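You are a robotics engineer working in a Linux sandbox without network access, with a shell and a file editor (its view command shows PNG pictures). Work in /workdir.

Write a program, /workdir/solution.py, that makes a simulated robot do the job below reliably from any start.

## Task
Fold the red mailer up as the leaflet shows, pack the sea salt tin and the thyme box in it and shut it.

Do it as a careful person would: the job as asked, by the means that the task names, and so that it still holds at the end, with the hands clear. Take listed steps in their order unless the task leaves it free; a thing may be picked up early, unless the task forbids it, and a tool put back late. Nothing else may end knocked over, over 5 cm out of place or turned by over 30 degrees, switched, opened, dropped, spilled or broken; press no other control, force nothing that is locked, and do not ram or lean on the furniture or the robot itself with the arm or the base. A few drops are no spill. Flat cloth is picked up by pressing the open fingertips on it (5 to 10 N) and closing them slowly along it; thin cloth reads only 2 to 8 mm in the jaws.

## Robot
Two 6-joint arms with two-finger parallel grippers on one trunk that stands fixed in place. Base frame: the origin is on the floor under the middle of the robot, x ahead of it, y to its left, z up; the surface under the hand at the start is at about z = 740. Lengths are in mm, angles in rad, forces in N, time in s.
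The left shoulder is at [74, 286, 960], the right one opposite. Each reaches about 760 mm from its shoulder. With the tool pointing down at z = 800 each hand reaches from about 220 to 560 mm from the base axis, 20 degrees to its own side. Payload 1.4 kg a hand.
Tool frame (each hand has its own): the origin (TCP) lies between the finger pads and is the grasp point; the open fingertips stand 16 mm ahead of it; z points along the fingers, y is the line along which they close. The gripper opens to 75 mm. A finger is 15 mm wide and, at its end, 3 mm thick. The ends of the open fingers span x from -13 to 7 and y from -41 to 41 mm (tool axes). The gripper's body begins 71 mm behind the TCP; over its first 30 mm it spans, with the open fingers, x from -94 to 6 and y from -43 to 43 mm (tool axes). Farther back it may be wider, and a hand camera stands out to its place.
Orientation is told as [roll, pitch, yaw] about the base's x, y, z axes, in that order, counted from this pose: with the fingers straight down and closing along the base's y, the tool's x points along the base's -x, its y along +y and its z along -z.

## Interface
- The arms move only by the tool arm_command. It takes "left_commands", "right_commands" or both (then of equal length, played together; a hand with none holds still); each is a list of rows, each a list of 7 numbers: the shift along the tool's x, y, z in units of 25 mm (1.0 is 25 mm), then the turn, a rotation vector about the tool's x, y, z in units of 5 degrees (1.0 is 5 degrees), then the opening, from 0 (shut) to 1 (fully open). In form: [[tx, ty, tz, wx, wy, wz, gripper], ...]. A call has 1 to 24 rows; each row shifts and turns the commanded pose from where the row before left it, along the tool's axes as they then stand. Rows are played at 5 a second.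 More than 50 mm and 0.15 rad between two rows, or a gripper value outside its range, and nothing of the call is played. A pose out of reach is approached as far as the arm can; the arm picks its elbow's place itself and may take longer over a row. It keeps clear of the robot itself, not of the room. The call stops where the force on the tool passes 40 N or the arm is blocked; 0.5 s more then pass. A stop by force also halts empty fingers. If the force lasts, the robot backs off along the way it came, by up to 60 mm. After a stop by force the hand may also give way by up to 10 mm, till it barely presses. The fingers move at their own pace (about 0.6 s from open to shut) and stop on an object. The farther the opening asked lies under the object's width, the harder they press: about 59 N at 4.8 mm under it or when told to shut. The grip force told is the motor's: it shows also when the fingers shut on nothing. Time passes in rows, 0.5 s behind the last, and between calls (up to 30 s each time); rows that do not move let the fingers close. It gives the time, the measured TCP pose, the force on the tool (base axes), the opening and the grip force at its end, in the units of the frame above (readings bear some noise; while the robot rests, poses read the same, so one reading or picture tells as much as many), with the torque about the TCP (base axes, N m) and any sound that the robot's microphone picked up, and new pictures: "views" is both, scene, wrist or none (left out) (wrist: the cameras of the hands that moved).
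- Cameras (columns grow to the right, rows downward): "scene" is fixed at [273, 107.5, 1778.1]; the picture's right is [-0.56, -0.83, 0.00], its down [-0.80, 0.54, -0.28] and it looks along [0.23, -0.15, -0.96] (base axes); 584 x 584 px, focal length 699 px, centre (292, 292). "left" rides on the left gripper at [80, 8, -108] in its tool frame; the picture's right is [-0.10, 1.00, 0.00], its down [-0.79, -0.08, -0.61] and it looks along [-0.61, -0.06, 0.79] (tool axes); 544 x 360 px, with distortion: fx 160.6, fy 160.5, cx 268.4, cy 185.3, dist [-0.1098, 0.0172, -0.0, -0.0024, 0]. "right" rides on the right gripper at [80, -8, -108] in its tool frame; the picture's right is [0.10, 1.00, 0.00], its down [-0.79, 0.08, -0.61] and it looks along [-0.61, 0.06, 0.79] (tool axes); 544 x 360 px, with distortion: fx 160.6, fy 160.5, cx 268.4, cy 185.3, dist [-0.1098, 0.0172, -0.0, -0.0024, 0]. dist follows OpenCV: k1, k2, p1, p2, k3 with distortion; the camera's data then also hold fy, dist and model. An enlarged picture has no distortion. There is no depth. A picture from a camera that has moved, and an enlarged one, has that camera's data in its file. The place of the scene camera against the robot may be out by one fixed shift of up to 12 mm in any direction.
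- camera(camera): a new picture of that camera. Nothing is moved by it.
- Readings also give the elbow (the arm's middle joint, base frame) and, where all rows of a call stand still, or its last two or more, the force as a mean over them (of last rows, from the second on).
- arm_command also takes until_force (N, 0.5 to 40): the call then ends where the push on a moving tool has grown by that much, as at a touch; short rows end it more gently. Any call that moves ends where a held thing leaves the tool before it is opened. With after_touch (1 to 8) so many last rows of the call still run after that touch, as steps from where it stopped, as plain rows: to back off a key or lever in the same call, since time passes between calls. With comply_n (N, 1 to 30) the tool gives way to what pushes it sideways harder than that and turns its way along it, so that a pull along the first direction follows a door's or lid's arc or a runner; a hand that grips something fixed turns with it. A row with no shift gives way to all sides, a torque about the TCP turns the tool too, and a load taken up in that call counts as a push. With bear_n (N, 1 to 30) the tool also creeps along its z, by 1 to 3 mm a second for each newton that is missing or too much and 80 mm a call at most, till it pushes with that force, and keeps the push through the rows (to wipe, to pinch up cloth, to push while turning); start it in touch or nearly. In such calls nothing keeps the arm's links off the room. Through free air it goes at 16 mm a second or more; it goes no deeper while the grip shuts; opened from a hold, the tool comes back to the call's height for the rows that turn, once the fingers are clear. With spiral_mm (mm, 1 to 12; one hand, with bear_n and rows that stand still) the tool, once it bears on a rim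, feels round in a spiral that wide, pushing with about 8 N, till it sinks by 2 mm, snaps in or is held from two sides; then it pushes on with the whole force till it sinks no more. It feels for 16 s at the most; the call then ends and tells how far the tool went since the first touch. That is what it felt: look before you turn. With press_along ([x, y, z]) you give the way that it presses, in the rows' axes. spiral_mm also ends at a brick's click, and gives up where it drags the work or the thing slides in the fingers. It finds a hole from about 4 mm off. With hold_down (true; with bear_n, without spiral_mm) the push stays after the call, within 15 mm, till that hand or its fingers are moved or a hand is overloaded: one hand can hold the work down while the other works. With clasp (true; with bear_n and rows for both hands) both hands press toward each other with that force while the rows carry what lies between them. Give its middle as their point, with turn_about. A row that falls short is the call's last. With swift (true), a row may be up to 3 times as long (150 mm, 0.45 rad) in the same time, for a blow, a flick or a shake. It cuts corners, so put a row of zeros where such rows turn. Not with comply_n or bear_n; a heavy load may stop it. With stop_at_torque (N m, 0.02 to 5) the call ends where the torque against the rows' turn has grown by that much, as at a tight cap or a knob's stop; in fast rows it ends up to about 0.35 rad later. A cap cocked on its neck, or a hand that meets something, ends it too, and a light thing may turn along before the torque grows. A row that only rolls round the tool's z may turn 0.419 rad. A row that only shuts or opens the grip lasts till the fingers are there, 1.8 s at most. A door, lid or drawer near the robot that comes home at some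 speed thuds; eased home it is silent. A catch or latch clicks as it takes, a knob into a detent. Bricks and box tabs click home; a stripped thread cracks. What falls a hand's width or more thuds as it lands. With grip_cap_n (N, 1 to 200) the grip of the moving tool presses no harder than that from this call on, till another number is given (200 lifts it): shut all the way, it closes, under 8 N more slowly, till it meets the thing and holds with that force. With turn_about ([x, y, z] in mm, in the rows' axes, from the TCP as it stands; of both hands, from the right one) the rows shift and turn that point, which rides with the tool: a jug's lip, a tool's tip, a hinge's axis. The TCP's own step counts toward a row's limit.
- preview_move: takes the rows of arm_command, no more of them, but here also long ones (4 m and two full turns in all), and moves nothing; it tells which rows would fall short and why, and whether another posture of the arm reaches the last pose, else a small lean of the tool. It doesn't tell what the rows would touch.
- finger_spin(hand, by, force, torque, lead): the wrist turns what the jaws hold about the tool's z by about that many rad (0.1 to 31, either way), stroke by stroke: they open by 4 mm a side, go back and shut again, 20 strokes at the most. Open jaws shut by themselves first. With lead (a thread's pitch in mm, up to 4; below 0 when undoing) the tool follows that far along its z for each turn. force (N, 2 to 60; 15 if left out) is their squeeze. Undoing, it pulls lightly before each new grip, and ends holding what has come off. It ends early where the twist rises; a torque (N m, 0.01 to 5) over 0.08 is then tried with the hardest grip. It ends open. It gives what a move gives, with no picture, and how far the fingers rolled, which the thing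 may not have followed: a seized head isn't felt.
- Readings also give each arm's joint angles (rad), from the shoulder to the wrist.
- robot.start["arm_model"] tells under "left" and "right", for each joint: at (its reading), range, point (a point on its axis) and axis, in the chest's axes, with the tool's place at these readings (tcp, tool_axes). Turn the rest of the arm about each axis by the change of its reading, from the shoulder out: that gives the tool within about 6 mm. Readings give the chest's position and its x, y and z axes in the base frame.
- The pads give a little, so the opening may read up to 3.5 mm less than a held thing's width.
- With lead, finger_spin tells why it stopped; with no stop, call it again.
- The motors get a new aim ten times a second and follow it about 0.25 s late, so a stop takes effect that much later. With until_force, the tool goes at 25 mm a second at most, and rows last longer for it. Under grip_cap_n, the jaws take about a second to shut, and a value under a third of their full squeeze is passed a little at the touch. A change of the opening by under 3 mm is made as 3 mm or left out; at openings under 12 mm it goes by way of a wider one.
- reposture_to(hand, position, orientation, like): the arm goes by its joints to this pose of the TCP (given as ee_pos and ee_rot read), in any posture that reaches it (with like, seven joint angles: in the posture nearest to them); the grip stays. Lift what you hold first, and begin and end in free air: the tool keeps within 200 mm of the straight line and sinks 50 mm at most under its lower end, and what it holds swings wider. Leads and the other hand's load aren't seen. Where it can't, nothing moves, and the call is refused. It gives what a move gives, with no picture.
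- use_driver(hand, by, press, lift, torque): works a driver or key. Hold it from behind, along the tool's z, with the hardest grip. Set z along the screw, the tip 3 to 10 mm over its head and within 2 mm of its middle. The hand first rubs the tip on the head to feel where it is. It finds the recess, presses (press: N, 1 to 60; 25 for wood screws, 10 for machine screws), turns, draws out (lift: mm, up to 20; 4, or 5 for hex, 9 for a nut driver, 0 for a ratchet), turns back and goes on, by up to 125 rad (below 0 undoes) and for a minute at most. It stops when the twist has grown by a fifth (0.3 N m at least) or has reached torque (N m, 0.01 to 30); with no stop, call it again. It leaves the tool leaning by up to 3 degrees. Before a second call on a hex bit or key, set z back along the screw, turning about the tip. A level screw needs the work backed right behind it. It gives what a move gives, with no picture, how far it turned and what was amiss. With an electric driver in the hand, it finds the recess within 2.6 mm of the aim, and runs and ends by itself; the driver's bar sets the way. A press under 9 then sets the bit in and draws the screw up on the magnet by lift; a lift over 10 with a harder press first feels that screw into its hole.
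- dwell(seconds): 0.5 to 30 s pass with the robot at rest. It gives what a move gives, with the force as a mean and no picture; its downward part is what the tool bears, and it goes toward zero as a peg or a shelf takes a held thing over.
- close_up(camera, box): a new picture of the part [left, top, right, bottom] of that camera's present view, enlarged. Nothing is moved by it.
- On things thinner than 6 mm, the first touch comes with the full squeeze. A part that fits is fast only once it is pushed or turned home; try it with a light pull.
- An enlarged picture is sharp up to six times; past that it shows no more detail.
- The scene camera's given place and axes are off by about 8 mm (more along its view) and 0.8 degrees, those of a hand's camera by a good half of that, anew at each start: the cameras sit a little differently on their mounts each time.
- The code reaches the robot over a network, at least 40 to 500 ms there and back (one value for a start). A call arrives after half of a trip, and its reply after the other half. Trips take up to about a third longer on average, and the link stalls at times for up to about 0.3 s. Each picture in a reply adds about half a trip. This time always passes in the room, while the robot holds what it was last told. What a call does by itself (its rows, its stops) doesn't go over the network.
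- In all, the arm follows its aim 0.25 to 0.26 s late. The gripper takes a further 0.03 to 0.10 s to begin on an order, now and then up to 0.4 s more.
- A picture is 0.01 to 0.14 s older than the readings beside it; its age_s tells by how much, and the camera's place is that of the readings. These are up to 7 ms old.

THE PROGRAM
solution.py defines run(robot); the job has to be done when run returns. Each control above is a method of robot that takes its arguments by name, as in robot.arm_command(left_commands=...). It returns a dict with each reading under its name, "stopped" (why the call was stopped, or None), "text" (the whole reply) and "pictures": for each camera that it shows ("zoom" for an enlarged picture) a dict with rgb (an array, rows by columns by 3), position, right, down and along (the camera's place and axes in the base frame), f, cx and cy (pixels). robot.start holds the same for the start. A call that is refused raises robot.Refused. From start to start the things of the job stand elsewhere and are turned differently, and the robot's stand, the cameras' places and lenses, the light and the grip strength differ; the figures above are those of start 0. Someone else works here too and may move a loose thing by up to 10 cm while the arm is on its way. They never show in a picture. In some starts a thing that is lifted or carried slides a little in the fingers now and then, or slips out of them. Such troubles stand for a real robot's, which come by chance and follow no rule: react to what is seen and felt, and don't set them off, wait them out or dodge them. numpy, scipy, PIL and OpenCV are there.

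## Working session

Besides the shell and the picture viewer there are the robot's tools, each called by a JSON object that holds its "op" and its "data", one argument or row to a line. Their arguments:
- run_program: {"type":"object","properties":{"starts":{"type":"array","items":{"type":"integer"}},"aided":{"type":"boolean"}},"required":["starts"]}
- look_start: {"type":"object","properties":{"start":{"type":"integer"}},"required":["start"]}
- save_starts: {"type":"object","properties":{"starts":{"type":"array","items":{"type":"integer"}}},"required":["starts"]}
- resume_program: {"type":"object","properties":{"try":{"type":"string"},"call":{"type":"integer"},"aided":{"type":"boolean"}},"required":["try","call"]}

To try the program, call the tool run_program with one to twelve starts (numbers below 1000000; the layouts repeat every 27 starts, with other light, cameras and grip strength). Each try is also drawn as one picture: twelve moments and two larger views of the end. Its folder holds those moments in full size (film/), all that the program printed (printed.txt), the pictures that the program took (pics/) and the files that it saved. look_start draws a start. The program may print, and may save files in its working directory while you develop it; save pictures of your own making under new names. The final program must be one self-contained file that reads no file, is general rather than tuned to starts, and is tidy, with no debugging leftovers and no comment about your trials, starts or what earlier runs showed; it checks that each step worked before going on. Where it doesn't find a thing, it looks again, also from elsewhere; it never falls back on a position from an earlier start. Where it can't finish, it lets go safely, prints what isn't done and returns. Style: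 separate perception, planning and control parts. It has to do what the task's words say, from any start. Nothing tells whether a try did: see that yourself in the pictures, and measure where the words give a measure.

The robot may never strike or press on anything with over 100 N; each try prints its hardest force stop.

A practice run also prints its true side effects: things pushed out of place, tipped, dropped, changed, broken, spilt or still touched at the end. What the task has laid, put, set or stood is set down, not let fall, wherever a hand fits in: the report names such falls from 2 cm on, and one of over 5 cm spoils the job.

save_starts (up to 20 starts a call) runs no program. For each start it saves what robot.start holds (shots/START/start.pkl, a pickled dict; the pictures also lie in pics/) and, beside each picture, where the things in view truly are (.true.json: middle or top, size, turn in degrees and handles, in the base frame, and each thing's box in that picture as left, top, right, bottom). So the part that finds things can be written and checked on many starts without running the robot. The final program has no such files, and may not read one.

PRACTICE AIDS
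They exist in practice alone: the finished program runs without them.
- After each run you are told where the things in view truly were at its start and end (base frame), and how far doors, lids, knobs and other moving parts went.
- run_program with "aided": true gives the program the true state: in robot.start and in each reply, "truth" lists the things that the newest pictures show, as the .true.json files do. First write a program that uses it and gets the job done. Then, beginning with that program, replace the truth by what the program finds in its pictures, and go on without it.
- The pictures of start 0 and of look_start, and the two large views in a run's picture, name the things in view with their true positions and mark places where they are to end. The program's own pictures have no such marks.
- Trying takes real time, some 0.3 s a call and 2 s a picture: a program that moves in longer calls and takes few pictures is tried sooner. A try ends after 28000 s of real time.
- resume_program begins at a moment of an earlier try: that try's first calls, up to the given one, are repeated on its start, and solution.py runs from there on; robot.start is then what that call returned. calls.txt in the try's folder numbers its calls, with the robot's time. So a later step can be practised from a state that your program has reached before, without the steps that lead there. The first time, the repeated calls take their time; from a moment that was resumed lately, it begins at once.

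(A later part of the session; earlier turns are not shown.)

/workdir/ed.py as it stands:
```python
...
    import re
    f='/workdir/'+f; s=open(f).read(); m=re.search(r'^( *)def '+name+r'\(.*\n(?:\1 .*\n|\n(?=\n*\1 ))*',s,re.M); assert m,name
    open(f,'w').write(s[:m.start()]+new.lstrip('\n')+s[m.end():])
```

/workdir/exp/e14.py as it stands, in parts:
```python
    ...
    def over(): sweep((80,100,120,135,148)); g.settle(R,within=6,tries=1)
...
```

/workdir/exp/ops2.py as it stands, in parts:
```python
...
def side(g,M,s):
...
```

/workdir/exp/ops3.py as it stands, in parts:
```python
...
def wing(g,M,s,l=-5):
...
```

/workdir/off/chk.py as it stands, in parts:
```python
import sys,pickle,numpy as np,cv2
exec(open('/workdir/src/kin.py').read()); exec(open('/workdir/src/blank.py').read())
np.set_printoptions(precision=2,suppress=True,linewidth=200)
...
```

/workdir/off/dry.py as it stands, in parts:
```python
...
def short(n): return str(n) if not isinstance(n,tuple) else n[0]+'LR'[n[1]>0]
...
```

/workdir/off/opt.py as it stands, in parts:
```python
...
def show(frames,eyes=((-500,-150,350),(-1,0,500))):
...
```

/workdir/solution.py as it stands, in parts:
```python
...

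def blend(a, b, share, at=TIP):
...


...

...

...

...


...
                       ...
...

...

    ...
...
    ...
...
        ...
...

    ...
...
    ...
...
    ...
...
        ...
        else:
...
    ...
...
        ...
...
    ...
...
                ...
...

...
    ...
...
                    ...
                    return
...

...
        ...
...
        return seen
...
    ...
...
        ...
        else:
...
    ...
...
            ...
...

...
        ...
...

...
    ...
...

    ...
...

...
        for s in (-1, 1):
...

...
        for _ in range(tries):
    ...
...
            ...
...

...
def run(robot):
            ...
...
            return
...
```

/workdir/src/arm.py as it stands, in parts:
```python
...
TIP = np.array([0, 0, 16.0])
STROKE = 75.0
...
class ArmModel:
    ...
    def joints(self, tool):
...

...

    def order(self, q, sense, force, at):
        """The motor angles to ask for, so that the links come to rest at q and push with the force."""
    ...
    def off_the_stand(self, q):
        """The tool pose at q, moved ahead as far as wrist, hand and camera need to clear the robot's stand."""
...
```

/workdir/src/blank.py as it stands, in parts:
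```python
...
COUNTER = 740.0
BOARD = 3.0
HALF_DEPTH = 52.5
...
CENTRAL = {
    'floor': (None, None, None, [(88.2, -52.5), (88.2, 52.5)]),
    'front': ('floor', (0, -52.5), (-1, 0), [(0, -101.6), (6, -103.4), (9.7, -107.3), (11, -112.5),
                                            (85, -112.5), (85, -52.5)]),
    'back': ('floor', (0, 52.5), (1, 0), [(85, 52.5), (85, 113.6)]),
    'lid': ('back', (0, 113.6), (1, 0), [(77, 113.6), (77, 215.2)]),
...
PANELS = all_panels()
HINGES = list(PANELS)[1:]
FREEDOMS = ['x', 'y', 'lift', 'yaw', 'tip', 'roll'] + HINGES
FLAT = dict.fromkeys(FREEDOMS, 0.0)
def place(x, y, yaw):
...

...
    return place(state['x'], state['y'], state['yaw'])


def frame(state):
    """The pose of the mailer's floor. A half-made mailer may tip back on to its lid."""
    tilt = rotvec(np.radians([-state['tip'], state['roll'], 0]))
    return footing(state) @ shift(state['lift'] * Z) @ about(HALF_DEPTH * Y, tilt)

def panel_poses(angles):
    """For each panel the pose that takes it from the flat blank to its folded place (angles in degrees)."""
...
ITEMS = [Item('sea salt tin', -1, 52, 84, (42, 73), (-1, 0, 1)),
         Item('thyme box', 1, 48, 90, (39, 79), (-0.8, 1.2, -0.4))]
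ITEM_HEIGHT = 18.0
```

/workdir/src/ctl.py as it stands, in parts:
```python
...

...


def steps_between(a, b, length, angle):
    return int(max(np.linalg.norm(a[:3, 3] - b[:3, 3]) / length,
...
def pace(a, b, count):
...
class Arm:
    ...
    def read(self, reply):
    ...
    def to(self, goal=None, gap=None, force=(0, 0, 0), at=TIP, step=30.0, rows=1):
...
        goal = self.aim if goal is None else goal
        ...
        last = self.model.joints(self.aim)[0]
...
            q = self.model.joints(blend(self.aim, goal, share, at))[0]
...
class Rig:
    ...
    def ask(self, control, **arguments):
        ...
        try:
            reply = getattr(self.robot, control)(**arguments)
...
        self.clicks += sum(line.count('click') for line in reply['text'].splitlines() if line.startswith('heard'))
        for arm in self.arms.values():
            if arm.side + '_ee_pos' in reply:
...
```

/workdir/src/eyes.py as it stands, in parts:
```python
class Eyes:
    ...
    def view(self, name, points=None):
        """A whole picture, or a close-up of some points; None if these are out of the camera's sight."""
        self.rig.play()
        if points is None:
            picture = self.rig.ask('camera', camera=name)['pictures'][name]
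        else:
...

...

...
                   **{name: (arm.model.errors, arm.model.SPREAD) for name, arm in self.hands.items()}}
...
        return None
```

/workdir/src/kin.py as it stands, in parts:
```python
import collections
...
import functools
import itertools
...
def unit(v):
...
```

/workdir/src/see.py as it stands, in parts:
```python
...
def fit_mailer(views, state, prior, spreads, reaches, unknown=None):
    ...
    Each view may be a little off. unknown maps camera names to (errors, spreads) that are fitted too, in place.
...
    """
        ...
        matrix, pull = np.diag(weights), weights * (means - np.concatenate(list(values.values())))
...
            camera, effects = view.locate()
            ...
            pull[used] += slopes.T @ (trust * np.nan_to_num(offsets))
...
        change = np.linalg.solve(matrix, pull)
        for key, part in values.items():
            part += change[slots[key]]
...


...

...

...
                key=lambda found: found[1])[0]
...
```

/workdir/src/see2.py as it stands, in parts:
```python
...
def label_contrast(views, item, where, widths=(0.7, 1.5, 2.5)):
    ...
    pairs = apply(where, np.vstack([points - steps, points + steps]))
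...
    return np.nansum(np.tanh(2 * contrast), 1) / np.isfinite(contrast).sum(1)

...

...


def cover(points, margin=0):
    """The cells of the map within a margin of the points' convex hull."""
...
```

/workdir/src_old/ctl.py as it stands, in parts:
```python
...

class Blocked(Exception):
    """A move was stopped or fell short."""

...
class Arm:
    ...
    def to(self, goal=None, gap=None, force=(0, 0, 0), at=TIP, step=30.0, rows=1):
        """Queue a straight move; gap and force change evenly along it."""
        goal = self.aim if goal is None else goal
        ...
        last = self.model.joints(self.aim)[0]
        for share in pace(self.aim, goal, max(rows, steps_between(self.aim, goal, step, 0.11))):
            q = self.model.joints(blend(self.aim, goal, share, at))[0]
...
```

```bash
cd /workdir; cat > src/plan.py <<'E'


# ---------------------------------------------------------------- planning
# Hand poses are given in the mailer's frame for the right hand (s = 1) and mirrored for the left (s = -1).

Move = collections.namedtuple('Move', 'goal gap force at step rows', defaults=(None, None, (0, 0, 0), TIP, 30, 1))

SURVEYS = [(430, -60, 200, 20, 0, -90), (330, 130, 170, 10, -25, -90), (230, 20, 170, 0, 0, -90)]
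WATCH = (230, 30, 130, 25, 0, -90)
PEEK = (125, -15, 100, 15, 0, -150)
CALIBRATION = [(20, 40, 70, 10, -20, 35), (110, -50, 110, 10, 20, 15), (20, 60, 120, -20, -35, -60),
               (0, 40, 70, -20, -20, -145), (100, -30, 80, 45, 25, -165), (100, -40, 120, 35, -30, -130),
               (-20, 70, 70, 45, -30, -130), WATCH]
DRAG_SPOTS = np.array([(u, v, BOARD) for u in range(-130, 131, 20) for v in (-30, 0, 30)]
                      + [(u, v, BOARD) for u in (-195, -175, 175, 195) for v in (-25, 0, 25)]
                      + [(u, v, BOARD) for u in range(-60, 61, 20) for v in (-85, -65, 70, 95, 130, 160, 190)])

# panel: (hand, where one finger presses, way to the edge, side of the camera, lean, distance to the edge, swing)
FLIPS = {('inner', 1): (1, (152, 0), X, -Y, 8, 61, 45), 'front': (1, (40, -47), -Y, X, 15, 60, 45),
         'back': (1, (100, 45), Y, X, 15, 63, 48), ('inner', -1): (-1, (-152, 0), -X, -Y, 12, 61, 45)}

# The hand's (outward lean, backward lean, heading, height) as it pushes an ear through 0, 70 and 140 degrees.
EAR_HAND = {'back_ear': [(46, 2, -91, 17), (38, -35, -95, 16), (12, -42, -85, 15)],
            'front_ear': [(34, -14, 18, 17), (44, -2, 8, 16), (37, 3, -13, 15)]}
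WING_HAND = [(51, 2, -92), (52, -14, -95), (42, -44, -104), (35, -50, -106)]


def tilted(s, u, v, w, out, back, heading, at=TIP):
    """The hand with its point at (u, v, w), leaning outward and toward the lid, its camera on the heading's side."""
    rot = rotvec(np.radians([-back, s * out, 0])) @ turn(Z, 270 + s * (heading - 90)) @ TOOL_DOWN
    return pose(rot, [s * u, v, w] - rot @ at)


def pointing(point, z, x, at=TIP):
    """The hand with its point at a place, its fingers along z and its camera toward x."""
    z = unit(z)
    y = unit(np.cross(z, x))
    rot = np.stack([np.cross(y, z), y, z], 1)
    return pose(rot, point - rot @ at)


def slanted(point, bearing, slope, camera=1):
    """The hand reaching a point from a bearing and at a slope, with its camera to one side."""
    body = turn(Z, bearing) @ turn(Y, -slope) @ X
    return pointing(point, -body, camera * turn(Z, bearing - 90) @ X)


def up(height, tool):
    return shift(height * Z) @ tool


def back_off(distance, tool):
    return tool @ shift(-distance * Z)


def blend(a, b, share, at=TIP):
    """A pose between two others; the point at goes straight."""
    rot = a[:3, :3] @ rotvec(rotlog(a[:3, :3].T @ b[:3, :3]) * share)
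    return pose(rot, apply(a, at) * (1 - share) + apply(b, at) * share - rot @ at)


def mix(a, b, share):
    return blend(a, b, np.clip(share, 0, 1), np.zeros(3))


def lookup(x, xs, rows):
    return [np.interp(x, xs, column) for column in zip(*rows)]


def in_thirds(rows):
    return [lookup(k / 3, range(len(rows)), rows) for k in range(3 * len(rows) - 2)]


def spot_of(where):
    return {'x': where[0, 3], 'y': where[1, 3], 'yaw': np.degrees(np.arctan2(where[1, 0], where[0, 0]))}


def apart(a, b):
    """How far two places on the counter differ, a degree counting as two millimetres."""
    change = spot_of(inverse(a) @ b)
    return np.linalg.norm([change['x'], change['y'], 2 * change['yaw']])


def crease_moment(length, angle):
    """What it takes (N mm) to hold a crease at an angle."""
    return 0.9 * length * np.clip(angle / 40, 0, 1)


class Bench:
    """Where on the counter each stage of the work is done."""

    def __init__(self, edge, taken):
        self.edge, self.taken = edge, taken
        room = room_from(taken) - room_from(~taken)
        far = np.vstack([outline for where in self.flat_places(0, 0) for outline in self.flat_outlines(where)])
        points = np.vstack([far[far[:, 0] > 200], [(10, 300, 0), (10, -300, 0)]])
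        needs = np.r_[[6] * (len(points) - 2), 75, 75]

        def cost(spot):
            lack = np.maximum(0, needs - room[cell_of(points + (*spot, 0))])
            return lack[:-2].max() ** 2 + (lack[-2:] ** 2).sum() + 0.1 * ((spot[0] - 390) ** 2 + spot[1] ** 2)

        nearest = max(edge + 88, 350)
        x, y = min(itertools.product(np.arange(nearest, max(nearest, 390) + 1, 4), range(-80, 81, 5)), key=cost)
        self.flip, _, self.swing, self.push = self.flat_places(x, y)
        self.fold, self.pack = place(max(400, edge + 80), y, -90), place(max(420, edge + 90), y, -90)

    @staticmethod
    def flat_places(x, y):
        return place(x, y, -113), place(x - 12, y, -97), place(x - 30, y, -72), place(x - 15, y + 10, -126)

    @staticmethod
    def flat_outlines(where):
        return footprint({**FLAT, **spot_of(where)})

    def next_stroke(self, now):
        """Where one drag should take the flat blank. It makes large turns about its middle, clear of the leaflet."""
        yaw, left = spot_of(now)['yaw'], spot_of(inverse(now) @ self.flip)['yaw']
        if abs(left) < 62:
            return self.flip
        middle = self.flip[:3, 3] + 20 * X
        if np.linalg.norm(apply(now, 45 * Y) - middle) < 45:
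            yaw += left / np.ceil(abs(left) / 58)
        return place(*middle[:2], yaw) @ shift(-45 * Y)

    def needed(self, now):
        """The cells that the blank and the hands will pass over."""
        way = [now]
        while way[-1] is not self.flip:
            way.append(self.next_stroke(way[-1]))
        way += [self.swing, self.push]
        hulls = [np.vstack(self.flat_outlines(mix(a, b, k / 4))) for a, b in zip(way, way[1:]) for k in range(1, 5)]
        zones = [(self.fold, (-290, -110), (290, 60)), (self.fold, (-130, 0), (130, 300)),
                 (self.push, (90, 130), (200, 220)), (self.flip, (-90, -165), (60, 0))]
        hulls += [apply(where, corners((*low, 0), (*high, 0))) for where, low, high in zones]
        return np.any([cover(hull) for hull in hulls], 0)

    def parking(self, model, now, needed):
        """A place for an item out of the way and within reach, lying along the way to the arm."""
        room = room_from(needed | self.taken | (MAP[..., 0] < self.edge))
        reach = MAP[..., :2] - model.kin.base[:2]
        distance = np.linalg.norm(reach, axis=2)
        merit = (np.minimum(room, 68) - 0.02 * np.linalg.norm(MAP - now[:3, 3], axis=2)
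                 - np.abs(distance - distance.clip(290, 560)) - np.maximum(0, np.abs(reach[..., 1]) - 170))
        best = np.unravel_index(merit.argmax(), merit.shape)
        return place(*MAP[best][:2], np.degrees(np.arctan2(*reach[best][::-1])) - 90)


def item_corners(item, where):
    return apply(where, corners((-item.width / 2, -item.length / 2, 0), (item.width / 2, item.length / 2, 0)))


ITEM_GRASP = tilted(1, 0, -9, 5, 0, -30, -90)


def easier_end(model, where):
    """The item's frame, turned so that the arm reaches its grasp best; None if it reaches neither way."""
    def ease(option):
        return min(model.ease(up(height, option @ ITEM_GRASP)) for height in (0, 70))

    best = max(where, where @ pose(turn(Z, 180)), key=ease)
    return best if ease(best) > 0.12 else None


def pull_path(model, where):
    """Poses in which a fingertip on top of an item slides it to where the arm grasps at ease."""
    reach = where[:2, 3] - model.kin.base[:2]
    distance, way = np.linalg.norm(reach), unit([*reach, 0])
    travel = np.clip(400 - distance, -150, 70)
    return [slanted(where[:3, 3] + ITEM_HEIGHT * Z + way * step, np.degrees(np.arctan2(-way[1], -way[0])),
                    np.interp(distance + step, [220, 450, 740], [105, 80, 25]), -np.sign(model.kin.base[1]))
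            for step in np.linspace(0, travel, 7)]


def drag_paths(state, goal):
    """For each hand, the poses in which its fingertip takes a flat part of the blank along to the goal."""
    poses = panel_poses(state)
    raised = [panel[3].astype(np.float32) for name, panel in PANELS.items() if poses[name][2, 2] < 0.998]
    spots = [spot for spot in DRAG_SPOTS if all(cv2.pointPolygonTest(r, tuple(spot[:2]), True) < -12 for r in raised)]
    ways = np.array([apply(mix(footing(state), goal, k / 6), spots) for k in range(7)])
    cost = {s: (np.linalg.norm(ways[..., :2] - (395, -s * 150), axis=2) ** 4).mean(0) for s in (-1, 1)}
    between = (ways[:, :, None, 1] - ways[:, None, :, 1]).min(0)
    total = cost[-1][:, None] + cost[1] + 1e7 * np.maximum(0, 190 - between) ** 2
    return {s: [pointing(point, (max(0, point[0] - 430) / 300, s * max(0.3, 0.5 + s * point[1] / 400), -1),
                         (-1, -0.4 * s, 0)) for point in ways[:, spot]]
            for s, spot in zip((-1, 1), np.unravel_index(total.argmin(), total.shape))}


def flip_moves(name):
    """One finger holds the blank down; the other squeezes a flap's edge, and swings up till the crease yields."""
    _, spot, out, camera, lean, length, swing = FLIPS[name]
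    z = turn(np.cross(Z, camera), lean) @ -Z
    finger, wide, middle = -np.sign(np.cross(z, camera) @ out), min(STROKE, length + 12), np.array([6, 0, 16])

    def pressing(gap):
        return middle + finger * (gap / 2 + 1.5) * Y

    def hand(angle, gap, height=0):
        point = np.array([*spot, BOARD + height])
        return about(point, turn(np.cross(out, Z), angle)) @ pointing(point, z, camera, pressing(gap))

    at = pressing(length + 6)
    return {'approach': [Move(hand(-2, wide, 60), wide, at=middle), Move(hand(-2, wide, 8), at=middle, step=12)],
            'press': [Move(hand(-2, wide), at=middle, step=3), Move(force=-15 * Z, at=middle, rows=3)],
            'squeeze': [Move(gap=length - 11, force=-15 * Z, at=middle, rows=0),
                        Move(hand(-2, length + 6), force=-25 * Z, at=at, rows=5)],
            'swing': [Move(hand(swing, length + 6), force=-25 * Z, at=at)],
            'release': [Move(at=at, rows=2), Move(hand(swing - 3, wide, 8), wide, at=at, rows=3),
                        Move(hand(swing - 35, wide, 60))]}


def front_moves(angle, swing, rest):
    """The left hand forks the front wall's raised edge, and folds it over while it turns the blank into reach."""
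    pitch, gap = 52, 32
    depth = np.clip((60 * sincos(angle)[0] - 6) / sincos(pitch)[0], 6, 22)

    def hand(fold, where=np.eye(4)):
        grasp = pointing((-32, depth - 112.5, BOARD / 2), (*sincos(28), 0), -X)
        return where @ panel_poses({'front': fold})['front'] @ grasp

    tips = apply(hand(pitch), corners((-4, -gap / 2 - 2.5, 16), (6, gap / 2 + 2.5, 16)))
    lowest = tips[tips[:, 2].argmin()]
    fork = shift((0, -108.5 - lowest[1], 2 - lowest[2])) @ hand(pitch)
    return {'approach': [Move(up(30, back_off(60, fork)), gap), Move(back_off(25, fork), step=15)],
            'fork': [Move(fork, step=6)],
            'grasp': [Move(gap=0, rows=0), Move(hand(pitch), force=-2 * Z, rows=4)],
            'fold': [Move(up(1, hand(min(fold, 153), mix(np.eye(4), swing, (fold - 50) / 80))), force=-fold / 40 * Z)
                     for fold in range(60, 161, 10)],
            'return': [Move(up(1, hand(fold, mix(swing, rest, (146 - fold) / 60)))) for fold in (125, 105, 85)],
            'release': [Move(gap=30, rows=2), Move(back_off(60, hand(85, rest)))]}


BACK_HOLDER = slanted((-80, -22, BOARD), 200, 34, -1)


def back_moves():
    """The right hand gets under the raised lid and pushes the back wall over, in stages."""
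    def push(angle):
        sine, cosine = sincos(angle)
        radius = np.interp(angle, [30, 70], [100, 54])
        point = (np.interp(angle, [30, 80], [70, -10]), HALF_DEPTH + radius * cosine + 4 * sine,
                 BOARD / 2 + radius * sine - 4 * cosine)
        hand = slanted(point, np.interp(angle, [30, 60, 90, 140], [22, 42, 56, 58]),
                       np.interp(angle, [38, 60, 90, 140], [17, 22, 38, 62]))
        return Move(hand, force=np.array([0, -sine, cosine]) * crease_moment(170, angle) / radius, step=10)

    return {'approach': [Move(slanted((190, 170, 70), 20, 45), 0), Move(slanted((160, 185, 12), 15, 28))],
            'enter': [Move(slanted((112, 174, 12), 15, 28), step=12), Move(slanted((92, 162, 36), 20, 19), step=10)],
            'stages': [[push(angle) for angle in range(max(28, end - 20), end + 1, 10)] for end in (38, 68, 98, 128)]
            + [[push(138), push(148)]],
            'release': [Move(push(angle).goal, step=10) for angle in (125, 100, 70)]
            + [Move(slanted((170, 120, 80), 25, 35))]}


def on_front_wall(s, angle):
    """The grasp by which a hand moves the mailer and holds it down."""
    return panel_poses({'front': angle})['front'] @ pointing((s * 48, -96, BOARD / 2), (*sincos(-s * 44), 0), s * X)


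def flap_moves(s, push, stages, entry):
    """A fingertip comes from the side behind a flap, pushes it round in stages, and follows it back."""
    start = push(-35, 42).goal
    return {'approach': [Move(shift((s * u, v, w)) @ start, 0) for u, v, w in entry] + [Move(start, step=15)],
            'stages': [[push(angle) for angle in stage] for stage in stages],
            'release': [Move(push(angle).goal, step=12) for angle in (stages[-1][-1] - 20, 115, 90, 60)]
            + [Move(shift((s * 60, 0, 30)) @ push(60).goal)]}


def ear_moves(name, s):
    end = 1 if name == 'back_ear' else -1

    def push(angle, radius=38):
        sine, cosine = sincos(angle)
        *leans, height = lookup(angle, [0, 70, 140], EAR_HAND[name])
        way = np.array([-s * sine, -end * cosine, -0.5 * np.clip(angle / 100 - 0.4, 0, 1)])
        return Move(tilted(s, 85 + radius * cosine + 5 * sine, end * (55 - radius * sine + 5 * cosine), height, *leans),
                    force=way * crease_moment(55, angle) / radius, step=10)

    return flap_moves(s, push, [range(-20, 41, 15), (55, 70, 85), (100, 115), (130, 145)], [(35, 0, 78), (35, 0, 8)])


def wing_moves(s, state, limit):
    lid = panel_poses(state)['lid'] @ inverse(panel_poses({'back': 90})['lid'])

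    def push(angle, radius=36):
        sine, cosine = sincos(angle)
        point = apply(lid, (77 + radius * cosine + 5 * sine, HALF_DEPTH - radius * sine + 5 * cosine, 108))
        return Move(tilted(s, *point, *lookup(angle, [0, 70, 140, 170], WING_HAND)),
                    force=np.array([-s * sine, -cosine, 0]) * crease_moment(90, angle) / radius, step=10)

    return flap_moves(s, push, [range(-8, 83, 15), np.linspace(97, limit, 5)], [(80, -60, 10), (50, 0, 10)])


def upright_moves(s):
    """A push on the lid's wing from behind stands the back wall up straight."""
    def hand(u, v, w):
        return tilted(s, u, v, w, 50, -8, -80)

    beside = Move(tilted(s, 180, 20, 140, 40, -15, -60), 0)
    return {'push': [beside, Move(hand(168, 115, 135)), Move(hand(108, 115, 128)), Move(hand(108, 48, 130), step=10)],
            'release': [Move(hand(108, 85, 135), step=10), Move(hand(168, 95, 135)), beside]}


def side_moves(s, state):
    """A finger lifts a side, rolls its inner wall over the ears, and the jaws draw the tabs into their slots."""
    def finger(u, w, tilt, gap, force=(0, 0), **pace):
        v, lean = lookup(u, [100, 190], [(-12, -25), (-2, -12)])
        at = np.array([1, s * gap / 2, 16])
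        return Move(about((s * u, 0, w), turn(Y, s * tilt)) @ tilted(s, u, v, w, 0, lean, -90, at), gap,
                    (s * force[0], 0, force[1]), at, **pace)

    def roll(distance, rows, effort=1):
        """The finger stays on one point of the inner wall through rows of (outer, top, inner, tilt, gap)."""
        moves = []
        for outer, top, inner, tilt, gap in in_thirds(rows):
            if curled:
                top, inner = max(top, state['top', s]), max(inner, min(50, state['inner', s]))
            wall = panel_poses({('outer', s): outer, ('top', s): top, ('inner', s): inner})['inner', s]
            u, _, w = apply(wall, (s * (156 + distance), 0, -2))
            sine, cosine = sincos(min(175, outer + top + inner / 2))
            push = effort * (crease_moment(105, outer) / (68 + distance) + crease_moment(70, 2 * top) / (distance + 7))
            moves.append(finger(s * u, w, tilt, gap, (-push * sine, push * cosine), step=12))
        return moves

    curled = state['outer', s] > 22
    return {'approach': [finger(235, 60, 45, 0), finger(228, 8, 56, 0)],
            'enter': [finger(203, 8, 56, 0, step=8)],
            'raise': [] if curled else roll(44, [(0, 0, 20, 56, 0), (25, 5, 30, 56, 0), (55, 5, 30, 56, 0),
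                                                 (82, 5, 30, 50, 0)]),
            'lower': ([] if curled else roll(44, [(82, 5, 30, 50, 0), (55, 2, 25, 56, 0), (28, 0, 20, 56, 0)], 0))
            + roll(12, [(28, 0, 20, 56, 10)], 0),
            'stages': [roll(12, [(28, 0, 20, 56, 10), (60, 2, 22, 52, 40), (86, 5, 25, 35, 40)]),
                       roll(12, [(86, 5, 25, 35, 40), (88, 40, 40, 32, 35), (90, 95, 50, 25, 30)])],
            'straddle': [finger(58, 46, 0, 48, (0, -2), rows=5), finger(56, 12, 0, 48, (1, -2), step=6)],
            'narrow': [finger(65, 13, 0, 30, rows=3)],
            'squeeze': [finger(85, 13, 0, 0, rows=3), finger(85, 13, 0, 0, rows=6)],
            'ease': [finger(85, 12, 0, 0, rows=5)],
            'draw': [finger(85, 8, 0, 0, (0, -12), rows=6)]}


def on_wall_top(s):
    return tilted(s, 81.5, -5, 65, 0, -25, -90, np.array([4, 0, 16]))


def berth(item):
    """An item's place in the box: against the back wall, leaving a gap in front for the tuck."""
    return shift((item.side * 33, 49.5 - item.length / 2, BOARD))


def pack_moves(item, grasp):
    """The item goes in tilted, so that the outer finger clears the side wall."""
    def hand(u, v, height):
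        return pose(turn(Y, -item.side * 12), (item.side * u, v, 8 + height)) @ grasp

    v = berth(item)[1, 3] + 1.5
    return {'beside': [Move(shift((item.side * 205, -25, 10)) @ grasp)],
            'over': [Move(hand(190, -25, 60)), Move(hand(130, -25, 72)), Move(hand(34, -20, 72))],
            'align': [Move(hand(33, 2, 64), step=12)],
            'lower': [Move(hand(33, 2, 3), step=8), Move(hand(33, v, 2), rows=2)],
            'rest': [Move(hand(33, v, 0), force=-3 * Z, rows=2)],
            'release': [Move(gap=item.width - 3, force=-3 * Z, rows=0), Move(gap=item.width + 8, rows=3),
                        Move(hand(33, v, 70), step=15), Move(hand(60, -40, 85))]}


def on_tuck(s, lid, tuck, back=90):
    grasp = pointing((s * 36, 248, BOARD / 2), (*sincos(180 + s * 58), 0), s * X)
    return panel_poses({'back': back, 'lid': lid, 'tuck': tuck})['tuck'] @ grasp


def tuck_moves(s):
    """The lid is leaned back while the tuck is bent, so that the hand hardly has to turn."""
    folds = [(np.interp(tuck, [0, 40, 80, 115], [-2, -5, -20, -45]), tuck) for tuck in range(15, 116, 10)]
    return {'fold': [Move(on_tuck(s, lid, tuck), force=turn(X, lid) @ Y * min(2.6, tuck / 25)) for lid, tuck in folds],
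            'return': [Move(on_tuck(s, lid, tuck)) for lid, tuck in ((-30, 100), (-15, 85), (-5, 70))]}


def lid_moves(s, state):
    """The jaws pinch lid and tuck into a V and steer the tuck in behind the front wall; one finger presses home."""
    def finger(point, tilt, gap, which, force=(0, 0, 0), **pace):
        at = np.array([4, which * s * (gap / 2 + 1), 16])
        hand = about(point, turn(X, tilt)) @ tilted(s, s * point[0], *point[1:], 30, 0, 0, at)
        return Move(hand, gap, force, at, **pace)

    def on_flap(lid, tuck):
        return apply(panel_poses({'back': 90, 'lid': lid, 'tuck': tuck})['tuck'], (0, 253.2, -1.5))

    def on_lid(lid):
        return apply(about((0, HALF_DEPTH, 62.6), turn(X, lid - 66)) @ steer[-1].goal, (4, -s * (pinch / 2 + 1), 16))

    lid, tuck, pinch = state['lid'], state['tuck'], 32
    bend = [finger(on_flap(*angles), tilt, 62, 1, -3.5 * min(1, k / 3) * Z, step=8)
            for k, (*angles, tilt) in enumerate(in_thirds([(lid, tuck, 15), (lid + 8, 95, 5), (12, 120, -12)]))]
    steer = [finger(on_flap(angle, 120), angle - 24, pinch, 1, turn(X, angle) @ Y * -1.5) for angle in range(18, 67, 6)]
    return {'approach': [finger(on_flap(lid, tuck) + offset, 15, 62, 1) for offset in ((s * 130, -10, 25), 18 * Z)],
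            'bend': [bend[:4], bend[4:]],
            'pinch': [finger(on_flap(12, 120), -12, pinch, 1, -2 * Z, rows=5)],
            'steer': [steer[:5], steer[5:7], steer[7:]],
            'open': [finger(on_lid(67), 28, 48, -1, -2 * Z, rows=3), finger(on_lid(68), 18, 70, -1, -2 * Z, rows=3)],
            'lower': [finger(on_lid(angle), 15, 70, -1, -5 * Z) for angle in range(72, 91, 3)],
            'press': [finger(on_lid(90), 15, 70, -1, -20 * Z, rows=12)]}
E
cat > src/job.py <<'E'


class Worker:
    """Keeps track of the mailer and the items, and has the hands' basic skills."""

    def __init__(self, robot):
        self.rig = Rig(robot)
        self.arms = self.rig.arms
        self.eyes = Eyes(self.rig)
        self.state = {**FLAT, 'x': 385, 'y': 0, 'yaw': -90}
        self.expected = {}
        self.places = {}
        self.holds = {}
        self.bench = None

    def go(self, s, *moves, within=None):
        """Queue moves that are given in the mailer's frame, or within another."""
        where = footing(self.state) if within is None else within
        for move in moves:
            self.arms[s].to(*move._replace(goal=None if move.goal is None else where @ move.goal,
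                                           force=where[:3, :3] @ move.force))

    def do(self, s, moves, **options):
        self.go(s, *moves)
        self.rig.play(**options)

    def reach(self, s, moves, within=2, tries=3):
        self.go(s, *moves)
        self.rig.settle(self.arms[s], within=within, tries=tries)

    def approach(self, s, moves):
        """Bring a hand up to the mailer, and make sure that this is still where it was."""
        before = footing(self.state)
        self.reach(s, moves)
        self.look()
        if apart(before, footing(self.state)) > 7:
            raise Trouble('the mailer has moved')

    def touch(self, s, hand, force):
        self.arms[s].to(hand, step=4).to(force=-force * Z, rows=4)

    def lift_off(self, s, height=70):
        arm = self.arms[s].to(rows=3)
        arm.to(up(12, arm.aim), step=6).to(up(height - 12, arm.aim))

    def stand_by(self, *sides, where=WATCH):
        middle = place(np.clip(self.state['x'], 375, 440), np.clip(self.state['y'], -120, 120), -90)
        for s in sides or self.arms:
            if s not in self.holds:
                self.arms[s].to(middle @ tilted(s, *where), 0)

    def let_go(self, *sides):
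        """Open the hands that hold the mailer and take them away from it."""
        for s in sides or self.arms:
            if held := self.holds.pop(s, None):
                arm = self.arms[s].to(rows=3).to(gap=30, rows=3)
                arm.to(up(60, arm.aim) if held == 'front' else back_off(80, arm.aim), step=15)
                self.stand_by(s)
                self.rig.play()

    def withdraw(self):
        """From wherever they are, the hands set down what they carry, open a little and back away."""
        for s, arm in sorted(self.arms.items(), key=lambda pair: pair[0] in self.holds):
            held = self.holds.pop(s, None)
            with contextlib.suppress(Trouble):
                if held in ITEMS:
                    arm.to(up(COUNTER + 6 - apply(arm.aim, TIP)[2], arm.aim), step=8)
                    self.rig.play(until_force=8)
            with contextlib.suppress(Trouble):
                arm.to(arm.pose, rows=2).to(gap=min(STROKE, arm.width + 20), rows=3)
                arm.to(up(10, back_off(60, arm.aim)), step=12).to(up(40, arm.aim))
                self.rig.play(grip_cap_n=200)
            with contextlib.suppress(Trouble):
                self.stand_by(s)
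                self.rig.play()

    def overview(self, where):
        for s, arm in self.arms.items():
            arm.to(place(385, 0, -90) @ tilted(s, *where), 0)
        return self.eyes.views()

    def survey(self):
        """Find the flat blank, calibrate arms and cameras on it, find the items and map the counter."""
        for where in SURVEYS:
            views = self.overview(where)
            for s, arm in self.arms.items():
                for hand in CALIBRATION + SURVEYS[:1]:
                    arm.to(place(385, 0, -90) @ tilted(s, *hand), step=40)
                    views.append(self.eyes.view(arm.side))
            views.append(self.eyes.view('scene'))
            if state := self.eyes.calibrate(views):
                break
        else:
            raise Trouble('the flat mailer was not found')
        self.state = state
        for item in ITEMS:
            self.search(item, views[-1:])
        self.bench = Bench(*map_counter(views, state, self.places.values()))

    def look(self):
        """Bring the mailer's state up to date from where the hands are; failing that, search for it."""
        guess = {**self.state, **self.expected}
        points = np.vstack(footprint(self.state) + footprint(guess))
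        state = track_mailer(self.eyes.views(points), self.state, self.expected)
        if not state:
            views = self.eyes.views()
            state = track_mailer(views, guess, search_mailer(views, guess))
        if not state:
            raise Trouble('the mailer was lost from sight')
        self.state, self.expected = state, {}

    def review(self):
        self.stand_by()
        self.look()

    def recover(self):
        """Get clear and find the mailer again, if need be from elsewhere."""
        self.withdraw()
        for where in [WATCH] + SURVEYS:
            with contextlib.suppress(Trouble):
                self.stand_by(where=where)
                return self.look()
        raise Trouble('the mailer was not found')

    def sight(self, item, guess):
        """The item's pose, if close-ups show it near a guess."""
        views = self.eyes.views(apply(guess, corners((-55, -60, 0), (55, 60, ITEM_HEIGHT))), item.side)
        where, clarity = fit_item(views, item, guess, {'x': 4, 'y': 4, 'yaw': 6})
        return where if clarity > 0.3 else None

    def search(self, item, views=()):
        """Find an item on the counter, in views at hand or else in new ones from several places."""
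        for batch in itertools.chain([views], map(self.overview, SURVEYS)):
            for view in batch:
                guess, match = search_item(view, item)
                if match > 0.12 and (where := self.sight(item, guess)) is not None:
                    self.places[item] = where
                    return
        raise Trouble(f'the {item.name} was not found')

    def confirm(self, item, where):
        """Where the item lies, a hand being about to touch it; trouble if that is not where it was."""
        self.places.pop(item, None)
        seen = self.sight(item, where)
        if seen is not None:
            self.places[item] = seen
        if seen is None or apart(seen, where) > 25:
            raise Trouble(f'the {item.name} has moved')
        return seen

    def slide(self, paths, force):
        """The hands press their fingertips down and take what is under them along the paths."""
        rows = max(steps_between(*path[:2], 12, 0.1) for path in paths.values())
        for s, path in paths.items():
            self.touch(s, path[0], force)
            pushes = [force * (0.6 * unit(apply(b, TIP) - apply(a, TIP)) - Z) for a, b in zip(path, path[1:])]
            self.arms[s].to(force=pushes[0], rows=2)
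            for hand, push in zip(path[1:], pushes):
                self.arms[s].to(hand, force=push, rows=rows)
        self.rig.play()
        for s in paths:
            self.arms[s].to(self.arms[s].pose, force=-force * Z, rows=2)
            self.lift_off(s)

    def pick(self, item):
        """Take an item off the counter, first sliding it into reach if need be."""
        arm = self.arms[item.side]
        for _ in range(3):
            if item not in self.places:
                self.search(item)
            if (where := easier_end(arm.model, self.places[item])) is not None:
                break
            self.rig.settle(arm.to(up(40, pull_path(arm.model, self.places[item])[0]), 0))
            path = pull_path(arm.model, self.confirm(item, self.places[item]))
            del self.places[item]
            self.rig.settle(arm.to(up(8, path[0])))
            self.slide({item.side: path}, 6)
        else:
            raise Trouble(f'the {item.name} is out of reach')
        arm.to(up(90, where @ ITEM_GRASP), STROKE).to(up(45, where @ ITEM_GRASP))
        grasp = self.confirm(item, where) @ ITEM_GRASP
        del self.places[item]
        self.rig.settle(arm.to(up(22, grasp)))
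        self.rig.settle(arm.to(grasp), tries=2)
        arm.to(gap=0, rows=0).to(rows=6)
        self.rig.play(grip_cap_n=12)
        self.holds[item.side] = item
        arm.to(up(12, grasp), step=6)
        self.check_held(item)

    def check_held(self, item):
        self.rig.play()
        if abs(self.arms[item.side].width - item.width) > 8:
            del self.holds[item.side]
            raise Trouble(f'the {item.name} is not in the hand')

    def hold_front(self, s, goal):
        """A hand takes the mailer by its front wall, moves it to the goal and holds it down there."""
        if self.holds.get(s) == 'front':
            return
        if self.holds:
            self.let_go()
            self.look()
        self.approach(s, [Move(up(55, on_front_wall(s, self.state['front'])), 34)])
        self.reach(s, [Move(on_front_wall(s, self.state['front']), step=12)], 1.5, 2)
        self.do(s, [Move(gap=0, rows=7), Move(rows=2)], grip_cap_n=200)
        self.holds[s] = 'front'
        self.expected.update(spot_of(goal), front=89)
        for k in range(1, 5):
            self.go(s, Move(on_front_wall(s, 89.5)), within=mix(footing(self.state), goal, k / 4))
        self.rig.settle(self.arms[s])
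        self.go(s, Move(force=-18 * Z, rows=4))
        self.look()
        if apart(footing(self.state), goal) > 20:
            raise Trouble('the front wall is not held')

    def hold_tuck(self, s):
        """A hand takes the tuck by its faces."""
        def grasp():
            return on_tuck(s, self.state['lid'], self.state['tuck'], self.state['back'])

        self.approach(s, [Move(shift(s * 50 * X) @ back_off(70, grasp()), 40), Move(back_off(55, grasp()))])
        self.do(s, [Move(grasp(), step=12), Move(gap=0, rows=8), Move(rows=2)], grip_cap_n=200)
        self.holds[s] = 'tuck'

    def push_through(self, s, stages, within, seconds):
        """Push a flap round stage by stage, and hold it there till its crease has set."""
        for stage in stages:
            self.reach(s, stage, within, 1)
        self.rig.ask('dwell', seconds=seconds)


class Job(Worker):
    """The steps of the leaflet, each with the check that tells whether it is done."""

    def __init__(self, robot):
        super().__init__(robot)
        self.packed = set()
        self.wing_limits = {-1: 154, 1: 154}

    def steps(self):
        """Each step's name, check and action."""
        def step(name, check, action, *arguments):
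            return name, functools.partial(check, *arguments), functools.partial(action, *arguments)

        def past(angle):
            return lambda hinge: self.state[hinge] > angle

        yield 'look round', lambda: self.bench, self.survey
        for item in ITEMS:
            yield step(f'put the {item.name} aside', self.is_aside, self.put_aside, item)
        for panel in FLIPS:
            yield step('break the creases', self.is_flipped, self.flip, panel)
        yield 'raise the front wall', lambda: self.state['front'] > 68, self.raise_front
        yield 'raise the back wall', lambda: self.state['back'] > 70, self.raise_back
        for s in (1, -1):
            for ear in EAR_HAND:
                yield step('fold the ears in', past(72), self.fold_ear, (ear, s))
            yield step('roll the side walls in', self.is_rolled, self.roll_side, s)
        for item in ITEMS:
            yield step(f'pack the {item.name}', self.packed.__contains__, self.pack, item)
        yield 'fold the tuck', lambda: self.state['tuck'] > 50, self.fold_tuck
        for s in (-1, 1):
            yield step('fold the wings', past(86), self.fold_wing, ('wing', s))
        yield 'shut the lid', self.is_shut, self.shut

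    def complete(self, check, action, tries=5):
        """Act until the check holds, starting afresh after any trouble."""
        reason = 'it does not hold'
        for _ in range(tries):
            if check():
                return
            try:
                action()
            except Trouble as trouble:
                reason = trouble
                self.recover()
        if not check():
            raise Trouble(reason)

    def is_aside(self, item):
        return item in self.places and not (cover(item_corners(item, self.places[item]), 3)
                                            & self.bench.needed(footing(self.state))).any()

    def put_aside(self, item):
        arm = self.arms[item.side]
        self.pick(item)
        where = self.bench.parking(arm.model, arm.aim, self.bench.needed(footing(self.state)))
        arm.to(up(12, where @ ITEM_GRASP), step=20)
        self.check_held(item)
        arm.to(where @ ITEM_GRASP, force=-2 * Z, step=4).to(gap=item.width - 3, rows=0).to(gap=STROKE, rows=4)
        arm.to(up(80, arm.aim), step=20)
        del self.holds[item.side]
        self.confirm(item, where)
        self.stand_by(item.side)

    def bring_blank(self):
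        """Two fingertips drag the blank to where it is first folded."""
        for _ in range(8):
            if apart(footing(self.state), self.bench.flip) < 20:
                return
            before, goal = footing(self.state), self.bench.next_stroke(footing(self.state))
            paths = drag_paths(self.state, goal)
            for s, path in paths.items():
                self.arms[s].to(up(80, path[0]), 0).to(up(8, path[0]), step=15)
            self.rig.settle(*self.arms.values(), within=2)
            self.look()
            if apart(before, footing(self.state)) > 12:
                raise Trouble('the mailer has moved')
            self.expected.update(spot_of(goal))
            self.slide(paths, 11)
            self.review()
        raise Trouble('the blank does not follow the fingers')

    def is_flipped(self, panel):
        return np.degrees(np.arccos(panel_poses(self.state)[panel][2, 2])) > (9 if panel in CENTRAL else 13)

    def flip(self, panel):
        self.bring_blank()
        s, moves = FLIPS[panel][0], flip_moves(panel)
        self.approach(s, moves['approach'])
        self.reach(s, moves['approach'][1:], 1.5)
        self.expected[panel] = 17
        self.do(s, moves['press'])
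        self.do(s, moves['squeeze'], grip_cap_n=15)
        self.do(s, moves['swing'])
        self.do(s, moves['release'], grip_cap_n=15)
        self.review()

    def raise_front(self):
        self.bring_blank()

        def plan():
            back = inverse(footing(self.state))
            return front_moves(self.state['front'], back @ self.bench.swing, back @ self.bench.push)

        self.approach(-1, plan()['approach'])
        moves = plan()
        self.expected.update(spot_of(self.bench.push), front=82, tip=10)
        self.do(-1, moves['fork'])
        self.do(-1, moves['grasp'], grip_cap_n=200)
        self.do(-1, moves['fold'])
        self.rig.ask('dwell', seconds=12)
        self.reach(-1, moves['return'])
        self.do(-1, moves['release'])
        self.review()

    def raise_back(self):
        if apart(footing(self.state), self.bench.push) > 35:
            self.hold_front(-1, self.bench.push)
            self.let_go()
            self.look()
        moves = back_moves()
        self.approach(-1, [Move(up(110, BACK_HOLDER), 0), Move(up(40, BACK_HOLDER))])
        self.expected.update(back=82, tip=0)
        self.reach(-1, [Move(up(8, BACK_HOLDER), step=15)], 3)
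        self.touch(-1, footing(self.state) @ BACK_HOLDER, 28)
        self.reach(1, moves['approach'], 3)
        self.go(1, *moves['enter'])
        self.push_through(1, moves['stages'], 6, 12)
        self.do(1, moves['release'])
        self.lift_off(-1, 110)
        self.review()

    def fold_ear(self, ear):
        s, moves = ear[1], ear_moves(*ear)
        self.hold_front(-s, self.bench.fold)
        self.expected[ear] = 87
        self.reach(s, moves['approach'], 3, 2)
        self.push_through(s, moves['stages'], 4, 12)
        self.do(s, moves['release'])
        self.review()

    def is_rolled(self, s):
        return self.state['outer', s] > 80 and self.state['top', s] + self.state['inner', s] > 150

    def roll_side(self, s):
        arm = self.arms[s]
        self.hold_front(-s, self.bench.fold)
        for moves in upright_moves(s).values():
            self.do(s, moves)
        moves = side_moves(s, self.state)
        self.expected.update({(name, s): 90 for name in ('outer', 'top', 'inner')})
        self.reach(s, moves['approach'], 2, 2)
        self.do(s, moves['enter'])
        self.reach(s, moves['raise'], 4, 1)
        self.reach(s, moves['lower'], 2, 2)
        self.push_through(s, moves['stages'], 4, 8)
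        self.reach(s, moves['straddle'], 3, 2)
        self.do(s, moves['narrow'], grip_cap_n=200)
        self.do(s, moves['squeeze'])
        self.do(s, moves['ease'], grip_cap_n=6)
        self.do(s, moves['draw'])
        arm.to(arm.pose, rows=3)
        self.rig.play(grip_cap_n=2)
        self.do(s, [Move(gap=40, rows=6)], grip_cap_n=200)
        arm.to(up(70, arm.aim))
        self.reach(s, [Move(up(25, on_wall_top(s)), 0), Move(up(7, on_wall_top(s)), step=8)])
        self.do(s, [Move(on_wall_top(s), step=3), Move(force=-24 * Z, rows=12)])
        self.lift_off(s, 30)
        self.review()

    def pack(self, item):
        s, arm = item.side, self.arms[item.side]
        if apart(footing(self.state), self.bench.pack) > 15:
            self.let_go()
            self.hold_front(1, self.bench.pack)
        self.let_go()
        self.pick(item)
        self.go(s, *pack_moves(item, ITEM_GRASP)['beside'])
        self.check_held(item)
        self.look()
        self.approach(s, pack_moves(item, ITEM_GRASP)['over'])
        self.check_held(item)
        held = arm.pose @ inverse(ITEM_GRASP)
        seen, clarity = fit_item([self.eyes.view(arm.side)], item, held, {'x': 2, 'y': 4, 'z': 3, 'pitch': 6})
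        moves = pack_moves(item, inverse(seen) @ arm.pose if clarity > 0.3 else ITEM_GRASP)
        self.reach(s, moves['align'], 1.5)
        self.reach(s, moves['lower'], 1.5, 2)
        self.do(s, moves['rest'])
        del self.holds[s]
        self.do(s, moves['release'])
        self.stand_by(s, where=PEEK)
        if self.sight(item, footing(self.state) @ berth(item)) is not None:
            self.packed.add(item)
        self.review()

    def fold_tuck(self):
        self.hold_front(-1, self.bench.pack)
        self.hold_tuck(1)
        moves = tuck_moves(1)
        self.expected.update(lid=-5, tuck=68)
        self.do(1, moves['fold'])
        self.rig.ask('dwell', seconds=10)
        self.reach(1, moves['return'], 3, 2)
        self.do(1, [Move(force=-10 * Z, rows=3)])
        self.let_go(-1)
        self.look()

    def fold_wing(self, wing):
        s = wing[1]
        if self.holds.get(-s) != 'tuck':
            self.let_go()
            self.look()
            self.hold_tuck(-s)
            self.expected.update(lid=-5, tuck=68)
            self.reach(-s, [Move(on_tuck(-s, -5, 70))], 3, 2)
            self.go(-s, Move(force=-10 * Z, rows=3))
            self.look()
        self.wing_limits[s] += 6
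        moves = wing_moves(s, self.state, self.wing_limits[s])
        self.expected[wing] = 93
        self.reach(s, moves['approach'], 3, 2)
        self.push_through(s, moves['stages'], 4, 12)
        self.do(s, moves['release'])
        self.review()

    def is_shut(self):
        return self.state['back'] + self.state['lid'] > 176 and self.state['tuck'] > 80

    def shut(self):
        self.let_go()
        self.review()
        self.approach(1, lid_moves(1, self.state)['approach'])
        moves = lid_moves(1, self.state)
        self.expected.update({'lid': 91, 'tuck': 90, ('wing', -1): 90, ('wing', 1): 90})
        for stage in moves['bend']:
            self.reach(1, stage, 2.5, 2)
        self.do(1, moves['pinch'], grip_cap_n=200)
        for stage in moves['steer']:
            self.reach(1, stage, 3, 1)
        for phase in ('open', 'lower', 'press'):
            self.do(1, moves[phase])
        self.rig.ask('dwell', seconds=10)
        self.lift_off(1, 60)
        self.review()


def run(robot):
    job = Job(robot)
    steps = list(job.steps())
    for number, (_, check, action) in enumerate(steps):
        try:
            job.complete(check, action)
        except Trouble as trouble:
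            job.withdraw()
            print(f'Stopped: {trouble}. Not done:', ', '.join(dict.fromkeys(step[0] for step in steps[number:])))
            return
    print('The mailer is folded, packed and shut.')
E
python3 - <<'E'
import re
def edit(f,*pairs):
    s=open(f).read()
    for a,b in pairs:
        assert a in s,(f,a); s=s.replace(a,b)
    open(f,'w').write(s)
open('/workdir/ed.py','w').write('''def edit(f,*pairs):
    f='/workdir/'+f; s=open(f).read()
    for a,b in zip(pairs[::2],pairs[1::2]):
        assert s.count(a)==1,(f,s.count(a),a); s=s.replace(a,b)
    open(f,'w').write(s)
def swap(f,name,new):
    "replace the def/method called name"
    import re
    f='/workdir/'+f; s=open(f).read(); m=re.search(r'^( *)def '+name+r'\\(.*\\n(?:\\1 .*\\n|\\n(?=\\n*\\1 ))*',s,re.M); assert m,name
    open(f,'w').write(s[:m.start()]+new.lstrip('\\n')+s[m.end():])
''')
s=open('src/ctl.py').read()
a=s.index('def blend'); b=s.index('def steps_between'); s=s[:a]+s[b:]
s=s.replace('''class Blocked(Exception):
    """A move was stopped or fell short."""''','''class Trouble(Exception):
    """Something did not go as planned."""''').replace('Blocked(','Trouble(')
open('src/ctl.py','w').write(s)
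edit('src/ctl.py',('''"""Queue a straight move; gap and force change evenly along it."""''','''"""Queue a straight move; gap and force change evenly along it, or at once if it is to have no rows."""'''),
('for share in pace(self.aim, goal, max(rows, steps_between(self.aim, goal, step, 0.11))):','for share in pace(self.aim, goal, max(rows, steps_between(self.aim, goal, step, 0.11))) if rows else ():'),
('''        reply = getattr(self.robot, control)(**arguments)
''','''        try:
            reply = getattr(self.robot, control)(**arguments)
        except self.robot.Refused as refusal:
            raise Trouble(refusal) from None
'''))
edit('src/kin.py',('import functools','import contextlib\nimport functools'))
edit('src/arm.py',('''    def order(self''','''    def ease(self, tool):
        """The room (rad) that the joints have left at a pose, or less if it is too near the stand."""
        q, room = self.joints(tool)
        return min(room, 0.5 - (self.off_the_stand(q) - self.kin.forward(q))[0, 3] / 10)

    def order(self'''))
edit('src/blank.py',('''def frame(state):''','''def footing(state):
    return place(state['x'], state['y'], state['yaw'])


def frame(state):'''),("return place(state['x'], state['y'], state['yaw']) @ shift","return footing(state) @ shift"))
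edit('src/see.py',('''        expected, found = np.zeros((2, len(PANELS)))
        for view in views:''','''        tally = np.zeros((len(views), 2))
        for number, view in enumerate(views):'''),
('''            expected += np.bincount(panels, minlength=len(PANELS))
            found += np.bincount(panels, np.abs(offsets) < 2 * noise, len(PANELS))
''','''            tally[number] = (np.abs(offsets) < 2 * noise).sum(), len(offsets)
'''),
('''    deviations = dict(zip(FREEDOMS, np.sqrt(np.diag(np.linalg.inv(matrix)))))
    return dict(zip(FREEDOMS, values['mailer'])), deviations, (found, expected)
''','''    return dict(zip(FREEDOMS, values['mailer'])), tally


def track_mailer(views, last, expected):
    """The mailer's state, given the last one and the changes expected since; None if the views do not bear it out."""
    guess = {**last, **expected}
    loose = [key for key in HINGES if key in expected]

    def score(state):
        return overlap(views, state) - 0.5 * sum(abs(state[key] - guess[key]) for key in HINGES)

    steps = {'x': 8, 'y': 8, 'yaw': 4, 'tip': 4, 'back': 6, 'lid': 6}
    state = max((climb(score, start, steps, 2) for start in ([guess, last] if expected else [last])),
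                key=lambda found: found[1])[0]
    for key in loose * 2:
        state = max([state] + [{**state, key: angle} for angle in range(-10, 131, 10)], key=score)
    state = climb(score, state, {**steps, **dict.fromkeys(loose, 8)}, 3)[0]
    spreads = {**dict.fromkeys(FREEDOMS, 3), 'x': 8, 'y': 8, 'lift': 0.3, 'roll': 0.3, 'tip': 0.3}
    prior = {**state, 'lift': 0, 'roll': 0, 'tip': 0}
    if state['tip'] > 2:
        spreads['tip'], spreads['roll'], prior['tip'] = 4, 1, state['tip']
    state, tally = fit_mailer(views, state, prior, spreads, (8, 6, 4, 3, 2, 2))
    found, sought = tally.sum(0)
    return state if found > max(60, 0.55 * sought) else None
'''),
("Gives the state, its standard deviations, and for each panel the share of its expected border that was found.","Gives the state, and for each view how many points of the border were found and how many were sought."))
edit('src/see2.py',('''def cover(''','''def cell_of(points):
    cells = np.round((points[:, :2] - MAP[0, 0, :2]) / CELL).astype(int)
    return tuple(cells.clip(0, np.subtract(MAP.shape[:2], 1)).T)


def cover('''),
('''    contrast = np.hstack([np.subtract(*np.split(view.colours(pairs)[..., 0], 2)) for view in views])
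''','''    contrast = np.hstack([np.zeros((4, 4))]
                         + [np.subtract(*np.split(view.colours(pairs)[..., 0], 2)) for view in views])
'''),('(np.isfinite(contrast).sum(1) + 4)','np.isfinite(contrast).sum(1)'))
edit('src/eyes.py',('''        if points is None:
''','''        self.rig.play()
        if points is None:
'''),)
s=open('src/eyes.py').read(); s=s[:s.index('    def views(')]+'''    def views(self, points=None, *sides):
        """What the scene camera and the cameras of the hands, or of one, show."""
        names = ['scene'] + [self.rig.arms[s].side for s in sides or self.rig.arms]
        return [view for name in names if (view := self.view(name, points))]

    def calibrate(self, views):
        """Fit the errors of arms and cameras to views of the flat blank. Gives its state, if all views agree."""
        unknown = {'scene': (self.scene_errors, self.SCENE_SPREAD),
                   **{name: (arm.model.errors, arm.model.SPREAD) for name, arm in self.hands.items()}}
        before = [errors.copy() for errors, _ in unknown.values()]
        guess = search_mailer(views[:3], FLAT)
        spreads = {**dict.fromkeys(FREEDOMS, 0.01), 'x': 30, 'y': 30, 'yaw': 10, **dict.fromkeys(HINGES, 0.1)}
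        state, tally = fit_mailer(views, guess, guess, spreads, (40, 30, 24, 16, 10, 6, 4, 3, 2, 2), unknown)
        if (tally[:, 0] + 10 > 0.55 * tally[:, 1]).all() and tally[:, 0].sum() > 0.75 * tally[:, 1].sum():
            for arm in self.hands.values():
                arm.aim = arm.pose
            return state
        for (errors, _), old in zip(unknown.values(), before):
            errors[:] = old
        return None
'''
open('src/eyes.py','w').write(s)
E
cat > mk.sh <<'E'
#!/bin/bash
cd /workdir; cat src/{kin,blank,arm,see,see2,plan,ctl,eyes,job}.py "$@" > solution.py; python3 -c "exec(open('/workdir/solution.py').read())"
E
./mk.sh; wc -l solution.py
```

```text
1781 solution.py
```

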